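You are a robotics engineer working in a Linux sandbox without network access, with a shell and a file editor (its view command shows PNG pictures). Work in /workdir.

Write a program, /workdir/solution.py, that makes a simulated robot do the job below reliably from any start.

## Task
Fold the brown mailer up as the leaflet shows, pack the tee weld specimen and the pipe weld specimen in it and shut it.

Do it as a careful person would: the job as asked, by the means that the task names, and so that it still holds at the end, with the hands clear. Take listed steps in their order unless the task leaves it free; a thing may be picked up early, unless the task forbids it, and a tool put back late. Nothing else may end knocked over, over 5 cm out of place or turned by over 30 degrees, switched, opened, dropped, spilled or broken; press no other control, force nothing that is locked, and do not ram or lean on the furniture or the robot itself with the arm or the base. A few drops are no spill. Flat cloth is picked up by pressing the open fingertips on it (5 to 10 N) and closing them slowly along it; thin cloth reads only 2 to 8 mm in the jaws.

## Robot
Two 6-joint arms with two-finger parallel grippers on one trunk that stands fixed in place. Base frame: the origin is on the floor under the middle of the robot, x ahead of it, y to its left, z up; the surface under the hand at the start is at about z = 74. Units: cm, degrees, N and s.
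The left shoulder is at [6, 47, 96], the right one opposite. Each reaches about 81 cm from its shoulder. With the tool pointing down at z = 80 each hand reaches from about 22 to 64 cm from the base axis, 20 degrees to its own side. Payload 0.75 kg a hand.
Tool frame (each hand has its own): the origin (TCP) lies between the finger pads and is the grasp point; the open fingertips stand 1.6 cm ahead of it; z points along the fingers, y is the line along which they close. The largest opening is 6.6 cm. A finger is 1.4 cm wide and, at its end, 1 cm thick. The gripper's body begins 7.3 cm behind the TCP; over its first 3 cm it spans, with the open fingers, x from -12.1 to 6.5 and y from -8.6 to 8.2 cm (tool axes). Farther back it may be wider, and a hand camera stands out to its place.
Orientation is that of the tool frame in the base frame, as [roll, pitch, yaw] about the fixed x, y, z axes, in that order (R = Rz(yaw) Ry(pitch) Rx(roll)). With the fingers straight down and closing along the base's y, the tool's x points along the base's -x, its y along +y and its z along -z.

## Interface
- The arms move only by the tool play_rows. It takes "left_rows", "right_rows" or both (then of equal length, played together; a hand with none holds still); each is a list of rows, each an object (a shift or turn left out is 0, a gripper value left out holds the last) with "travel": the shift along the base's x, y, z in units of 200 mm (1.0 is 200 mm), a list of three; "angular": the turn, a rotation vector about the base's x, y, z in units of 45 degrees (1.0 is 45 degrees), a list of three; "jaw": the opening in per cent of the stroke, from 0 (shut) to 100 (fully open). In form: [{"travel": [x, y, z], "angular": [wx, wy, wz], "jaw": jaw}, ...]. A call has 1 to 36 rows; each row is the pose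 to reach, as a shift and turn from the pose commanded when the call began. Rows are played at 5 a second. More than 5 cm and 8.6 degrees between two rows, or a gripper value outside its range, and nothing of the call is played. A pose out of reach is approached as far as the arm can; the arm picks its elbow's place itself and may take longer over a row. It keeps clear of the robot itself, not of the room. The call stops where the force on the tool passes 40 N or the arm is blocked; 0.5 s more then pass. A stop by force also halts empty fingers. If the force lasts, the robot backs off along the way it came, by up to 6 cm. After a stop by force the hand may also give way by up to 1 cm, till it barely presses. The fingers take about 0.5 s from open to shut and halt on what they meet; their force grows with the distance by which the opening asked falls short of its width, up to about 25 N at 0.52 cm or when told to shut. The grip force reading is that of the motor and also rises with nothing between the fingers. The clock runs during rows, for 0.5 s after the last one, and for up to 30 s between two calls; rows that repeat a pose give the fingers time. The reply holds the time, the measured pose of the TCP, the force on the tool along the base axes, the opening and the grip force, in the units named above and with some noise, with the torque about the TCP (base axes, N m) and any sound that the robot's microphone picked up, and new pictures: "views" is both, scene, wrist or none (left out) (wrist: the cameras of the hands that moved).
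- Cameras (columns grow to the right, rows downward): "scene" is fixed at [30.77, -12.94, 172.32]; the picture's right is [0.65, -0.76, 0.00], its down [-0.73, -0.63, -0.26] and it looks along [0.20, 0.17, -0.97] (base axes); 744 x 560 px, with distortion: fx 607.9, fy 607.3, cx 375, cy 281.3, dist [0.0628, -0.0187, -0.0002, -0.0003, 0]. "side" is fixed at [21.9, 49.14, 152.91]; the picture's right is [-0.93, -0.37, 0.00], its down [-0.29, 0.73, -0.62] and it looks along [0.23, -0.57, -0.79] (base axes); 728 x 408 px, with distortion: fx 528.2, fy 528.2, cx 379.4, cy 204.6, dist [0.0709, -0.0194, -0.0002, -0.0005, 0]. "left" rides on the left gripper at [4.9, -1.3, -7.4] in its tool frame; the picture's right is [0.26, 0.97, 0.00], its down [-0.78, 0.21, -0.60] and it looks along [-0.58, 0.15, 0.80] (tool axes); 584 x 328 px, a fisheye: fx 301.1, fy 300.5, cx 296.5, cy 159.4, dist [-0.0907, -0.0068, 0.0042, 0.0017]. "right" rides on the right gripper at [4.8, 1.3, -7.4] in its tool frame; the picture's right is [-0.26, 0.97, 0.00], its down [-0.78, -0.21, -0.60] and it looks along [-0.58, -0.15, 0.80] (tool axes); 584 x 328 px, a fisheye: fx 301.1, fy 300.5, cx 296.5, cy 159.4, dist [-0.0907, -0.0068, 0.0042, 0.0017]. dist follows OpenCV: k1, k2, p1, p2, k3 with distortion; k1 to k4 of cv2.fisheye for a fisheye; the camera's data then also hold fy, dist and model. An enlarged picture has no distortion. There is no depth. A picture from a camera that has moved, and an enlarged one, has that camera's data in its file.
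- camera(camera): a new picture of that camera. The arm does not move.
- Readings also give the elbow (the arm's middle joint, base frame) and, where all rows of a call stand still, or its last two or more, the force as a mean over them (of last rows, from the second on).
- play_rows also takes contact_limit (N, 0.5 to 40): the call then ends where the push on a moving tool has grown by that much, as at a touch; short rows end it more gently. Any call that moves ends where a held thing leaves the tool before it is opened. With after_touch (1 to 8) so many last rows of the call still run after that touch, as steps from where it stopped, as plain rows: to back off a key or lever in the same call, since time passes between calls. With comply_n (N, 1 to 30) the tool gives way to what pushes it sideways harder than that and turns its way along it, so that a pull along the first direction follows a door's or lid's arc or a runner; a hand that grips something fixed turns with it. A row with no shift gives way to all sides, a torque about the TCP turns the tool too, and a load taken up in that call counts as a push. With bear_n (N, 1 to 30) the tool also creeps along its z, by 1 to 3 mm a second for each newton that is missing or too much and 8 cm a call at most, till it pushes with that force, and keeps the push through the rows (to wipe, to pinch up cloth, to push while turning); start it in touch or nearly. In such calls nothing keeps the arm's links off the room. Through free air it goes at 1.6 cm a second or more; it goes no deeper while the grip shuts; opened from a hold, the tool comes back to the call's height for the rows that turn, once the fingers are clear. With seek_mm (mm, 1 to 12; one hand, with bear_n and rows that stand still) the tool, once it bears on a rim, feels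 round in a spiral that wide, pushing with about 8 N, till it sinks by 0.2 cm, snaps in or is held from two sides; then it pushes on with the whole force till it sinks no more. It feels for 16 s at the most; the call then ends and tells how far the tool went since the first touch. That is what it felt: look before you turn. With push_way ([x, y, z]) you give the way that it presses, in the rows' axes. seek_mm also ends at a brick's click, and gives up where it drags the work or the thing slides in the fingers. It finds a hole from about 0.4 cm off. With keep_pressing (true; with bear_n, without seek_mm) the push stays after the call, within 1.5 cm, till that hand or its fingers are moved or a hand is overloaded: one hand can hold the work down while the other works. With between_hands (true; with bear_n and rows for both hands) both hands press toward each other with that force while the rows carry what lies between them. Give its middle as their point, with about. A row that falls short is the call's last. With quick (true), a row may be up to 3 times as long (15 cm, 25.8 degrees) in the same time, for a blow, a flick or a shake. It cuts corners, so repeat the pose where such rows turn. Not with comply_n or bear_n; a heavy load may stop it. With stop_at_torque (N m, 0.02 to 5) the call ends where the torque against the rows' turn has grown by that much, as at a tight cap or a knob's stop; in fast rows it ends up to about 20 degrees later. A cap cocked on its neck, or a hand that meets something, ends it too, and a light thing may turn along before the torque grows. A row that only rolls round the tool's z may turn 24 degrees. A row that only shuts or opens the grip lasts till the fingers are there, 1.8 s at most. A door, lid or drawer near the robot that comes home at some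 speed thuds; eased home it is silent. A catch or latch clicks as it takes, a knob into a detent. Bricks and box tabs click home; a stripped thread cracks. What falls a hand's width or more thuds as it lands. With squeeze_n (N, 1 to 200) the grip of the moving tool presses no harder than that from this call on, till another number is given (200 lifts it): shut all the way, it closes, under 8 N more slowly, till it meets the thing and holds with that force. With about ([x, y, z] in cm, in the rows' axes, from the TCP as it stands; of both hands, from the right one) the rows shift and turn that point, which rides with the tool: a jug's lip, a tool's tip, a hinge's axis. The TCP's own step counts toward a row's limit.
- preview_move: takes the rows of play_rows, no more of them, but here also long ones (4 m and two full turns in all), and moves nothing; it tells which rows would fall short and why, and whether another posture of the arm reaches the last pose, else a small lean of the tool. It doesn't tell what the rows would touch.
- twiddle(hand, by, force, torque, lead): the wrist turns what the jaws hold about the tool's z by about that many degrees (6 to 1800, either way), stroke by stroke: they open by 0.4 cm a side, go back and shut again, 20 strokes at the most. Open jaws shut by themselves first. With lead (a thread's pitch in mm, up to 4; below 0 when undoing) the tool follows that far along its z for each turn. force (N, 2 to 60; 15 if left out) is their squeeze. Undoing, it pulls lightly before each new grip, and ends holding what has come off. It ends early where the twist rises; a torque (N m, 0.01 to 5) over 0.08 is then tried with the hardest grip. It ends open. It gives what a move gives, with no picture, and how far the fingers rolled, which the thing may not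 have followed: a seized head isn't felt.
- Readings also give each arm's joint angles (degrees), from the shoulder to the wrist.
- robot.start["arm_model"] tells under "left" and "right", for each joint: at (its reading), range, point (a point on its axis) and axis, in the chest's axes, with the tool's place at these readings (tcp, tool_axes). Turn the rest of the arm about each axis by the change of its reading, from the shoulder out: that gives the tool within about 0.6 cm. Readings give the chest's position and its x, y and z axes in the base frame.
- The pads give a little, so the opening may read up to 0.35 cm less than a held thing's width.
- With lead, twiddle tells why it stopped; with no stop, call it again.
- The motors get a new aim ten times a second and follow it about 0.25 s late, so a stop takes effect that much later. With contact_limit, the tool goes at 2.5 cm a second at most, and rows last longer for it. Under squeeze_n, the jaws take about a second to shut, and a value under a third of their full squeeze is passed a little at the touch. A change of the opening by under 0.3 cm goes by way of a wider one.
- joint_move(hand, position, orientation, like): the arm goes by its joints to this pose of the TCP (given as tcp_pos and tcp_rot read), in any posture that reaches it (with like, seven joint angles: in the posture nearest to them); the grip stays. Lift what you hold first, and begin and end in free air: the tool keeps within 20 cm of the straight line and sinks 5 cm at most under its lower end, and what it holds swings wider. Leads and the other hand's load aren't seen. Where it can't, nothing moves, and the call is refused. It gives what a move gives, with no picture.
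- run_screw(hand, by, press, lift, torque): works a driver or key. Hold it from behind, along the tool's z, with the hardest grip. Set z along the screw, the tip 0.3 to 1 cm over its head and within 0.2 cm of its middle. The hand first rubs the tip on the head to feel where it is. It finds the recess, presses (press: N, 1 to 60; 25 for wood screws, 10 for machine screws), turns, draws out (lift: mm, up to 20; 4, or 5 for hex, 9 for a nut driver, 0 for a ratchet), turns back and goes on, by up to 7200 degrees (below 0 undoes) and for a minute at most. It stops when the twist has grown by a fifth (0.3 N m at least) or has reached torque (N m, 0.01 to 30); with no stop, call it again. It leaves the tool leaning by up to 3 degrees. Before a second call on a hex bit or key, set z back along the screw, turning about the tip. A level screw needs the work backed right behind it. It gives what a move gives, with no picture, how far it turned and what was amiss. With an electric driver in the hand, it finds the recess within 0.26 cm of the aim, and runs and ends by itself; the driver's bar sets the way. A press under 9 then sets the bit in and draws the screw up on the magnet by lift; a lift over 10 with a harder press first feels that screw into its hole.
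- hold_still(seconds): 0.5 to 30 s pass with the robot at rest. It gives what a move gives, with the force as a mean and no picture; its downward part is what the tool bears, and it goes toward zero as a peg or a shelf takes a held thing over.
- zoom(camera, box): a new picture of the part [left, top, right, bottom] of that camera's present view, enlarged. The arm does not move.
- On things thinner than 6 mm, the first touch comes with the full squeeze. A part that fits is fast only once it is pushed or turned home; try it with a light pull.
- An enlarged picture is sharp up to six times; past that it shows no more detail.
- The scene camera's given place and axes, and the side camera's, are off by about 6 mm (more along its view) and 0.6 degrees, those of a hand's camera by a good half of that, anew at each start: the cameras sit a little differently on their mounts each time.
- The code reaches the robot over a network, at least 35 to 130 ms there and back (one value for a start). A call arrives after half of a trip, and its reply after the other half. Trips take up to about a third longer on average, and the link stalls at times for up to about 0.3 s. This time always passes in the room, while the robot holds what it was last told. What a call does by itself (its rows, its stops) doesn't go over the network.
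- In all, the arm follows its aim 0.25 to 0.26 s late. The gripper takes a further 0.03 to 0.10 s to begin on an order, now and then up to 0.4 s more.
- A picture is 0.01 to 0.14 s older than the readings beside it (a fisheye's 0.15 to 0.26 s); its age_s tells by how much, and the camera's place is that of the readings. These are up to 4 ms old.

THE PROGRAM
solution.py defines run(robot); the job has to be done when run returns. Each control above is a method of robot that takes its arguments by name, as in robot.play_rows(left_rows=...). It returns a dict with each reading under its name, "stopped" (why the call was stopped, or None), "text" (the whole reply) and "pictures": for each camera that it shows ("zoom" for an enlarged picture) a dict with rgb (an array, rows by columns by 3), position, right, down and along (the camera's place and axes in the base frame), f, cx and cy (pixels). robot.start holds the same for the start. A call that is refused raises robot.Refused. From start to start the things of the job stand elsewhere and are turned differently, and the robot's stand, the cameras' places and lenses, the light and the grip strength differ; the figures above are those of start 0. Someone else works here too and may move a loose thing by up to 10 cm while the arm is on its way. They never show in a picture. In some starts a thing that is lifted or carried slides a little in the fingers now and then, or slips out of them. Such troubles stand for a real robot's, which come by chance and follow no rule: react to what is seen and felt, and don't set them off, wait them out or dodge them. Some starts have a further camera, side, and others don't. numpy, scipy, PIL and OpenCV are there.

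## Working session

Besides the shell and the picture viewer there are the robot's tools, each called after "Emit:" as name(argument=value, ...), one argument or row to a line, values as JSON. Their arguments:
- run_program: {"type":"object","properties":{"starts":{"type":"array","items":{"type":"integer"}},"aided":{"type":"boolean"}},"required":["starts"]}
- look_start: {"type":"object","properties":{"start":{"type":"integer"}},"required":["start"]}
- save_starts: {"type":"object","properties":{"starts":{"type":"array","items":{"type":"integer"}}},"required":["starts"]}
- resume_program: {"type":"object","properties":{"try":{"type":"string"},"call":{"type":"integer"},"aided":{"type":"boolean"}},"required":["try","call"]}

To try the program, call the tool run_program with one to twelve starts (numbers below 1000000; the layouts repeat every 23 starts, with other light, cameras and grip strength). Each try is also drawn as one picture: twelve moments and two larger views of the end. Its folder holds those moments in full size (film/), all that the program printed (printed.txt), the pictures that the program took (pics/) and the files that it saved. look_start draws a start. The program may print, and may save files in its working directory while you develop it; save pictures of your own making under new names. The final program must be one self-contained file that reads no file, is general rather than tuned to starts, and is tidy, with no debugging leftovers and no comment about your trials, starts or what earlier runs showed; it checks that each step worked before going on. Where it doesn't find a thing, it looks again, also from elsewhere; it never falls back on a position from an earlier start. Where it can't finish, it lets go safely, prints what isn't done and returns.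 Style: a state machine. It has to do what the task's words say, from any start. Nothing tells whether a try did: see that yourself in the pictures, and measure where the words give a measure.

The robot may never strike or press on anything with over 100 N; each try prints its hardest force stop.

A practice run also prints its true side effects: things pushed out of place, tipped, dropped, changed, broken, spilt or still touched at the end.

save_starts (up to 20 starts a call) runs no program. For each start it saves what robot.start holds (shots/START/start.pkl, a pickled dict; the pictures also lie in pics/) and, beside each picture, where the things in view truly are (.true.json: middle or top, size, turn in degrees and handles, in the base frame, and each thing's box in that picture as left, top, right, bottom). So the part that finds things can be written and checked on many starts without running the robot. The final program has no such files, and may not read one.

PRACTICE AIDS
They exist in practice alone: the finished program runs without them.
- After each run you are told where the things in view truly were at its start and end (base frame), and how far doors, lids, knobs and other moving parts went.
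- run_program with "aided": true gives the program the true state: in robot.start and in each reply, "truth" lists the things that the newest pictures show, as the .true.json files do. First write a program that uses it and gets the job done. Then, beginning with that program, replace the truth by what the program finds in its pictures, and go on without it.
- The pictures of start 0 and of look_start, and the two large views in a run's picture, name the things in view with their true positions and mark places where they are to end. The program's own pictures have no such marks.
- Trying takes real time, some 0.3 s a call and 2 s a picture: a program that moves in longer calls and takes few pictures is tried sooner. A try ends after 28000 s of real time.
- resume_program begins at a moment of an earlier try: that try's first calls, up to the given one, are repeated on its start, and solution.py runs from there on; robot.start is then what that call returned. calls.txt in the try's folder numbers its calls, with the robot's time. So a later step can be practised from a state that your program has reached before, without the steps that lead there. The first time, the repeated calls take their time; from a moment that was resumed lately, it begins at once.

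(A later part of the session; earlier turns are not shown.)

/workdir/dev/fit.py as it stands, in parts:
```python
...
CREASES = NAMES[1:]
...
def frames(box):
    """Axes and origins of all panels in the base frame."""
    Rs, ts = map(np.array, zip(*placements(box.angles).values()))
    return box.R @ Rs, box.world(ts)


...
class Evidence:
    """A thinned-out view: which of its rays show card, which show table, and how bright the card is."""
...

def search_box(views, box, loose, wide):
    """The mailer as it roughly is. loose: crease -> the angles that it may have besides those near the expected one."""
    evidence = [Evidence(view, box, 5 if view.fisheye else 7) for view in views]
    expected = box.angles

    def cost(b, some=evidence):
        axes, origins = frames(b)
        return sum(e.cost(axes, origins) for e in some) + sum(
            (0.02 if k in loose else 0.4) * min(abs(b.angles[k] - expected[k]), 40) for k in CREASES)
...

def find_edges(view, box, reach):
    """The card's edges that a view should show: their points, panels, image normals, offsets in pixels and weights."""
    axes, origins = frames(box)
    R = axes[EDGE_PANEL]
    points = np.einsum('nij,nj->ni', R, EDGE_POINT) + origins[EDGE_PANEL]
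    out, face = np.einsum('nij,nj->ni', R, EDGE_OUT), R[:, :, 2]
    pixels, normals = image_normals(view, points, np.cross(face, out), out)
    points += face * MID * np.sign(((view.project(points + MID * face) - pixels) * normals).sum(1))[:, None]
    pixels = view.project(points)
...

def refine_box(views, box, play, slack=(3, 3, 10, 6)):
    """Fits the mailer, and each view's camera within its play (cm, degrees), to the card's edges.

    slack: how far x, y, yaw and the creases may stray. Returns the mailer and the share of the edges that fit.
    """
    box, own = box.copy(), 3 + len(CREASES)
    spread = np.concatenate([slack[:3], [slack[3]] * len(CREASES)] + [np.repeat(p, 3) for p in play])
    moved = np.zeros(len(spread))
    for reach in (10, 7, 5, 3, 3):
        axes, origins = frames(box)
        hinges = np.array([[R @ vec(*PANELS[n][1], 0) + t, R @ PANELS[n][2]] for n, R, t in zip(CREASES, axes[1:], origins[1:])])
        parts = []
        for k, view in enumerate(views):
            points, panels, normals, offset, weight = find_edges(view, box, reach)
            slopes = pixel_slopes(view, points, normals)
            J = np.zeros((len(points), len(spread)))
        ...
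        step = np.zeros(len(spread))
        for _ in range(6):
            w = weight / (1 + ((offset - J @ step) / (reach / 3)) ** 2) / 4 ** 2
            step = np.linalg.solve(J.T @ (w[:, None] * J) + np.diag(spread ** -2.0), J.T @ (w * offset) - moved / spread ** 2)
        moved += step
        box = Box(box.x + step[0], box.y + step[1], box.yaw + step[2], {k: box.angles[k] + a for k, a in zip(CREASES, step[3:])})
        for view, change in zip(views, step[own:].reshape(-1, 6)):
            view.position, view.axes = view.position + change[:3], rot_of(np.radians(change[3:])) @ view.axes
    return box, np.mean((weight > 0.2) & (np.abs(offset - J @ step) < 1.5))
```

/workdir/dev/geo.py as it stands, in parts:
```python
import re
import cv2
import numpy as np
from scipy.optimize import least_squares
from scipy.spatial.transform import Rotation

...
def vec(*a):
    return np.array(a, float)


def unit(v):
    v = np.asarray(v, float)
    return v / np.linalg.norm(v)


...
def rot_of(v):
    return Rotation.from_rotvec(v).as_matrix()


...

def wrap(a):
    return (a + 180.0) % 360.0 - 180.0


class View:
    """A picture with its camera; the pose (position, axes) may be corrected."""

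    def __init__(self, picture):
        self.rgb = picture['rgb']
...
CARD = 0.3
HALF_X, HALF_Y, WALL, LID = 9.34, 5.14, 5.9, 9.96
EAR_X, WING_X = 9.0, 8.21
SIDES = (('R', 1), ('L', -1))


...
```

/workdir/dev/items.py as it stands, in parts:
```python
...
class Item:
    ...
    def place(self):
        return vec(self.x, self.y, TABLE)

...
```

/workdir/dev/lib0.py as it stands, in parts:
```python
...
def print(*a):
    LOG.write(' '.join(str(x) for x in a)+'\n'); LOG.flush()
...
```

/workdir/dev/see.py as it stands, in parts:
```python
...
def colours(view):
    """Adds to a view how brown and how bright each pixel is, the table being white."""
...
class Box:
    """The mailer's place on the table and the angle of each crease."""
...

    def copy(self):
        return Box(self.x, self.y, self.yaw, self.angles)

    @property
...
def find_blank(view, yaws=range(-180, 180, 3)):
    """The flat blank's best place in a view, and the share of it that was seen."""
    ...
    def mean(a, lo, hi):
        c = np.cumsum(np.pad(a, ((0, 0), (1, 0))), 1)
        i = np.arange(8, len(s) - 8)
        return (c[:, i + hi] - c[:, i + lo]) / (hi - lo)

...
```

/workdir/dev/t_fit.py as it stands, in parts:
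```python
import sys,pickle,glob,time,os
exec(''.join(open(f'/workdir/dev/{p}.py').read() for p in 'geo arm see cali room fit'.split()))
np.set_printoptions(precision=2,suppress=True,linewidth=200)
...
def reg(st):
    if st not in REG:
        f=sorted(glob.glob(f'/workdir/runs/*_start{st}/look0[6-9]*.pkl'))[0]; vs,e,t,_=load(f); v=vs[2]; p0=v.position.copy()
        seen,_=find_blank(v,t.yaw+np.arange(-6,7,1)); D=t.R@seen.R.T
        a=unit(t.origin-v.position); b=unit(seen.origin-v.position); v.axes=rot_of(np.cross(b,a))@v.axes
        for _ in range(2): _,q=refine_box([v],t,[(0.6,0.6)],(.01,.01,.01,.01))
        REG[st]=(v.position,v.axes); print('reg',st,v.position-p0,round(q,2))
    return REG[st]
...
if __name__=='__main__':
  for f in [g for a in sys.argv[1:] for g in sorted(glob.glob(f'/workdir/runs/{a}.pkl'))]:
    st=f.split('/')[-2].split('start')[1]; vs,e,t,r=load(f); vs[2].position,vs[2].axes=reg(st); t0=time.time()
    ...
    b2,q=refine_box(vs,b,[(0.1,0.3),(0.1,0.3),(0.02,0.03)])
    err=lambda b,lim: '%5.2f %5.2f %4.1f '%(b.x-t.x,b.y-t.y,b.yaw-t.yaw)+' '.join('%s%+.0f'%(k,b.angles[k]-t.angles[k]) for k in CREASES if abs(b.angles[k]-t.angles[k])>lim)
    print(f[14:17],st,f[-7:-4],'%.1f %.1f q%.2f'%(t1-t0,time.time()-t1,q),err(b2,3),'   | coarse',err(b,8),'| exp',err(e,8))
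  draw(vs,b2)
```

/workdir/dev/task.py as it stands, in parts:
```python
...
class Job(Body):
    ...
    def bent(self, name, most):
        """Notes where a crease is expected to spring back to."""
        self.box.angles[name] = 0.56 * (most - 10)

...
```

```bash
cd /workdir; mkdir -p src; cp dev/geo.py src/geo.py; cp dev/arm.py src/arm.py; cp dev/see.py src/see.py; cp dev/cali.py src/cali.py; cp dev/room.py src/room.py; cp dev/fit.py src/fit.py
python3 - <<'E'
import re
s=open('src/geo.py').read()
s=s.replace('''import re
import cv2
import numpy as np
from scipy.optimize import least_squares
''','''"""Folds the brown mailer, packs the two weld specimens in it and shuts it."""
import copy
import re
from collections import Counter, namedtuple
from functools import partial

import cv2
import numpy as np
from scipy.optimize import least_squares
from scipy.spatial import cKDTree
''')
s=s.replace('''def wrap(a):
    return (a + 180.0) % 360.0 - 180.0
''','''def wrap(a):
    return (a + 180.0) % 360.0 - 180.0


def span(a, b, step=8):
    """Even steps from a to b, without a itself."""
    return np.linspace(a, b, 1 + max(1, int(np.ceil(abs(b - a) / step))))[1:]
''')
s=s.replace('''HALF_X, HALF_Y, WALL, LID = 9.34, 5.14, 5.9, 9.96
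EAR_X, WING_X = 9.0, 8.21
SIDES = (('R', 1), ('L', -1))
''','''HALF_X, HALF_Y, WALL = 9.34, 5.14, 5.9
EAR_X, WING_X, WING = 9.0, 8.21, 4.94
SIDES = (('R', 1), ('L', -1))


def sided(s, *names):
    return [name + ('R' if s > 0 else 'L') for name in names]
''')
open('src/geo.py','w').write(s)

s=open('src/fit.py').read()
a=s.index('def search_box'); b=s.index('def find_edges')
s=s[:a]+'''def search_box(views, guesses, loose):
    """The mailer as it roughly is: near one of the guesses, its loose creases at any angle. The last view is the widest."""
    evidence = [Evidence(view, guesses[0], 5 if view.fisheye else 7) for view in views]
    expected = guesses[0].angles

    def cost(b, some=evidence):
        axes, origins = frames(b)
        return sum(e.cost(axes, origins) for e in some) + 0.05 * sum(min(abs(b.angles[k] - expected[k]), 40) for k in loose)

    def shifted(b, x, y, yaw):
        return Box(b.x + x, b.y + y, b.yaw + yaw, b.angles)

    def folded(b, name, angle):
        return b.bent({name: angle, name.replace('inner', 'top'): angle})

    def polish(box):
        for size in (1.0, 0.5, 0.3):
            for _ in range(3):
                before = box
                for way in np.diag([size, size, 4 * size]):
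                    box = min([box] + [shifted(box, *(k * way)) for k in (-1, 1, -2, 2)], key=cost)
                if box is before:
                    break
            for name in loose:
                angles = np.arange(0, 121, 10) if size > 0.3 else box.angles[name] + vec(-6, -3, 3, 6)
                box = min([box] + [folded(box, name, a) for a in angles], key=cost)
        return box

    grid = np.mgrid[-12:13:2, -12:13:2, -24:25:12].reshape(3, -1).T
    moved = min((shifted(guesses[0], *move) for move in grid), key=lambda b: cost(b, evidence[-1:]))
    starts = [min(guesses, key=cost)]
    if np.linalg.norm(moved.origin - starts[0].origin) > 2.5 or abs(moved.yaw - starts[0].yaw) > 13:
        starts.append(min((moved.bent(g.angles) for g in guesses), key=cost))
    return min(map(polish, starts), key=cost)


'''+s[b:]
s=s.replace('''def refine_box(views, box, play, slack=(3, 3, 10, 6)):
    """Fits the mailer, and each view's camera within its play (cm, degrees), to the card's edges.

    slack: how far x, y, yaw and the creases may stray. Returns the mailer and the share of the edges that fit.
    """
    box, own = box.copy(), 3 + len(CREASES)
    spread = np.concatenate([slack[:3], [slack[3]] * len(CREASES)] + [np.repeat(p, 3) for p in play])
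''','''def refine_box(views, box, slack, play):
    """Fits the mailer, and each view's camera within its play (cm, degrees), to the card's edges.

    slack: how far x, y, yaw and each crease may stray. Returns the mailer and the share of the edges that fit.
    """
    own = len(slack)
    spread = np.concatenate([slack] + [np.repeat(p, 3) for p in play])
''')
s=s.replace('''    return box, np.mean((weight > 0.2) & (np.abs(offset - J @ step) < 1.5))''','''    return box, np.sum((weight > 0.2) & (np.abs(offset - J @ step) < 1.5)) / max(len(weight), 100)''')
s+='''

def see_box(views, guesses, loose, firm):
    """The mailer that the views show, and the share of its edges that fit. Firm creases keep their angles."""
    views = [copy.copy(view) for view in views]
    slack = [3, 3, 10] + [0.5 if k in firm else 8 if k.replace('top', 'inner') in loose else 4 for k in CREASES]
    play = [(0.1, 0.3) if view.fisheye else (0.02, 0.03) for view in views]
    return refine_box(views, search_box(views, guesses, loose), slack, play)


def register(view, box):
    """Corrects a fixed camera's pose so that it shows the flat blank where it is; returns the share of edges that fit."""
    seen = find_blank(view, box.yaw + np.arange(-6, 7, 2))[0]
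    view.axes = rot_of(np.cross(unit(seen.origin - view.position), unit(box.origin - view.position))) @ view.axes
    for _ in range(2):
        share = refine_box([view], box, [0.01] * (3 + len(CREASES)), [(0.6, 0.6)])[1]
    return share
'''
open('src/fit.py','w').write(s)
s=open('src/see.py').read()
s=s.replace('''    def copy(self):
        return Box(self.x, self.y, self.yaw, self.angles)
''','''    def bent(self, angles):
        return Box(self.x, self.y, self.yaw, {**self.angles, **angles})

    def toward(self, other, share):
        """The mailer a share of the way to another's place."""
        x, y, _ = self.origin + share * (other.origin - self.origin)
        return Box(x, y, self.yaw + share * wrap(other.yaw - self.yaw), self.angles)

    def near(self, other, along_x, along_y, degrees):
        return abs(self.x - other.x) < along_x and abs(self.y - other.y) < along_y and abs(wrap(self.yaw - other.yaw)) < degrees
''')
open('src/see.py','w').write(s)
E
cat > dev/t_fit2.py <<'E'
import sys,pickle,glob,time,os
exec(''.join(open(f'/workdir/src/{p}.py').read() for p in 'geo arm see cali room fit'.split()))
np.set_printoptions(precision=2,suppress=True,linewidth=200)
def load(f):
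    r=pickle.load(open(f,'rb')); vs=[]
    for d in r['views']:
        v=View.__new__(View); v.__dict__=dict(d); vs.append(colours(v))
    mk=lambda d: Box(d['x'],d['y'],d['yaw'],d['angles'])
    return vs,mk(r['expect']),mk(r['box']),r
REG={}
def reg(st):
    if st not in REG:
        f=sorted(glob.glob(f'/workdir/runs/*_start{st}/look0[6-9]*.pkl'))[0]; vs,e,t,_=load(f); v=vs[2]; q=register(v,t)
        REG[st]=(v.position,v.axes); print('reg',st,round(q,2))
    return REG[st]
for f in [g for a in sys.argv[1:] for g in sorted(glob.glob(f'/workdir/runs/{a}.pkl'))]:
    st=f.split('/')[-2].split('start')[1]; vs,e,t,r=load(f); vs[2].position,vs[2].axes=reg(st); t0=time.time()
    loose=[k for k in CREASES if abs(e.angles[k]-t.angles[k])>8 and 'top' not in k]
    firm=[k for k in CREASES if k[:3] in('top','inn') and k.replace('top','inner') not in loose]
    b2,q=see_box(vs,[e],loose,firm)
    err=lambda b,lim: '%5.2f %5.2f %4.1f '%(b.x-t.x,b.y-t.y,b.yaw-t.yaw)+' '.join('%s%+.0f'%(k,b.angles[k]-t.angles[k]) for k in CREASES if abs(b.angles[k]-t.angles[k])>lim)
    print(f[14:17],st,f[-7:-4],'%.1f q%.2f'%(time.time()-t0,q),err(b2,4),'| exp',err(e,8))
E
python3 dev/t_fit2.py '04[0134]*/look*' '04[5-9]*/look*' '05*/look*'
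```

```text
reg 14 0.99
040 14 202 4.4 q0.65 -0.05 -0.00  0.2  | exp -0.20  0.00  0.0 back+9
040 14 230 4.1 q0.72  0.01 -0.01 -0.1  | exp -0.10  0.10  1.0 
041 14 257 4.7 q0.68 -0.06  0.05 -0.2 bearL+5 topL+6 innerL-9 | exp -0.10 -0.20  0.0 outerL+39 topL+41 innerL+26
041 14 285 4.5 q0.67  0.03  0.06  0.2 bearR+4 topR-6 innerR+7 | exp -1.40 -0.18  1.0 outerR+38 topR+33 innerR+45
041 14 325 4.3 q0.64  0.04  0.06  0.2  | exp  0.00  0.00  0.0 outerL+9
041 14 349 4.9 q0.59 -0.01  0.01 -0.7 wingR-4 topR-8 innerR+9 | exp -1.20 -0.19 -1.0 wingR+12 topR-14 innerR-8
041 14 373 4.5 q0.56  0.01 -0.06 -0.4 lid-9 | exp  0.20  0.30  1.0 
043 14 279 4.8 q0.68 -0.01 -0.01 -0.6 bearR+4 topR-6 innerR+7 | exp  0.10  0.20  0.0 outerR+39 topR+35 innerR+47
043 14 303 4.4 q0.65 -0.08 -0.03  0.3 topL+6 innerL-6 | exp -0.20  0.00  1.0 
043 14 337 4.1 q0.66 -0.10 -0.01  0.0  | exp -0.00 -0.10  0.0 
043 14 361 4.6 q0.61 -0.07  0.00  0.1 topR-8 innerR-5 | exp  0.20 -0.20  0.0 wingR+42 topR-8
043 14 383 4.3 q0.64 -0.15 -0.01 -0.1  | exp -0.70  0.01  1.0 wingR+8
043 14 410 8.5 q0.40 -0.02  0.13 -0.7 tuck+6 wingR+6 innerR-6 | exp 10.37 -3.01 -5.0 lid+69 tuck+94 wingR+18
044 14 282 4.6 q0.68 -0.08  0.04 -0.3 topR+7 innerR-7 | exp -0.30 -0.20  0.0 
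044 14 309 4.0 q0.64 -0.07  0.01 -0.0 topL+5 innerL-4 | exp -0.20  0.00  0.0 
044 14 345 4.3 q0.62 -0.12  0.01 -0.3  | exp -0.00 -0.10  0.0 
044 14 366 4.6 q0.63 -0.10 -0.02 -0.4  | exp -0.50 -0.19 -1.0 
044 14 390 4.2 q0.67 -0.15  0.03 -0.3  | exp -0.60  0.01  2.0 
044 14 419 7.3 q0.59  0.03  0.13 -0.3  | exp  7.57 -3.08 -10.0 lid+47 tuck+94
045 14 390 4.8 q0.65 -0.13 -0.00 -0.2 topL-4 innerL+4 | exp -0.50  0.21  1.0 
045 14 408 4.6 q0.63 -0.16 -0.00 -0.5  | exp -0.30  0.00  0.0 
046 14 436 4.9 q0.64  0.13  0.08  0.0  | exp  0.50 -0.11 -1.0 lid+38 tuck+94
047 14 439 5.0 q0.72  0.08  0.03 -0.7  | exp -2.40  0.43 -14.0 lid+40 tuck+79
048 14 442 6.3 q0.64  0.16  0.16 -0.2 tuck-7 | exp  6.19 -0.57 -11.0 lid+38 tuck+74
049 14 390 4.4 q0.65 -0.14  0.00 -0.1 topL-4 innerL+4 | exp -0.50  0.21  1.0 
050 14 410 4.4 q0.66 -0.19 -0.01  0.3  | exp -0.50  0.21  0.0 
051 14 437 6.4 q0.70 -0.05 -0.00 -0.2  | exp -4.08  1.64  2.0 lid+64 tuck+32
052 14 439 5.0 q0.72  0.12  0.07 -0.0 front+5 tuck+7 | exp -1.10 -0.29 -8.0 
053 14 438 7.2 q0.55  0.10  0.12 -0.6  | exp  3.98 -1.64 -6.0 lid+31 tuck+16
053 14 444 4.7 q0.60  0.06  0.12 -0.6  | exp  0.00  0.00  0.0 
054 14 443 4.5 q0.59 -0.00  0.08 -0.3 lid-4 | exp -0.10 -0.40  0.0 
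054 14 449 4.1 q0.61 -0.06  0.09 -0.3 lid-4 | exp  0.00  0.00  0.0 
reg 0 0.96
055 0 079 4.2 q0.69  0.02  0.02 -0.1  | exp -1.06  0.11 -0.4 
055 0 106 4.2 q0.69 -0.04  0.00 -0.1  | exp -0.60  0.20 -1.0 
055 0 128 3.9 q0.53 -0.10 -0.00  0.1  | exp  0.00  0.00  0.0 back+10
055 0 146 4.6 q0.54 -0.08  0.02  0.1  | exp -0.36 -0.10 -0.4 
055 0 176 4.6 q0.60 -0.08  0.01  0.2 back-6 | exp -0.20  0.10  0.0 
055 0 207 4.9 q0.64 -0.04 -0.00  0.3  | exp -0.10 -0.10 -1.0 back+8
055 0 238 4.3 q0.69 -0.02 -0.00  0.2 fearL-5 | exp -0.30 -0.00  0.0 
055 0 257 4.7 q0.68 -0.04 -0.04  0.0  | exp -0.10 -0.20  0.0 
055 0 289 4.1 q0.66 -0.12 -0.03  0.1 topR+8 innerR-8 | exp -0.00  0.10  0.0 topR+8
055 0 317 4.0 q0.67 -0.08  0.05 -0.4 topL+8 innerL-8 | exp -0.50  0.20 -1.0 topL+8
reg 19 0.93
055 19 079 4.1 q0.66  0.02  0.00  0.0  | exp -0.42  0.59 -2.7 
055 19 106 3.9 q0.68  0.04 -0.02 -0.6  | exp -0.20  0.20 -2.0 wingR+31
reg 22 1.0
055 22 079 4.5 q0.69  0.03  0.00 -0.1  | exp -4.15 -0.54 -19.2 
```

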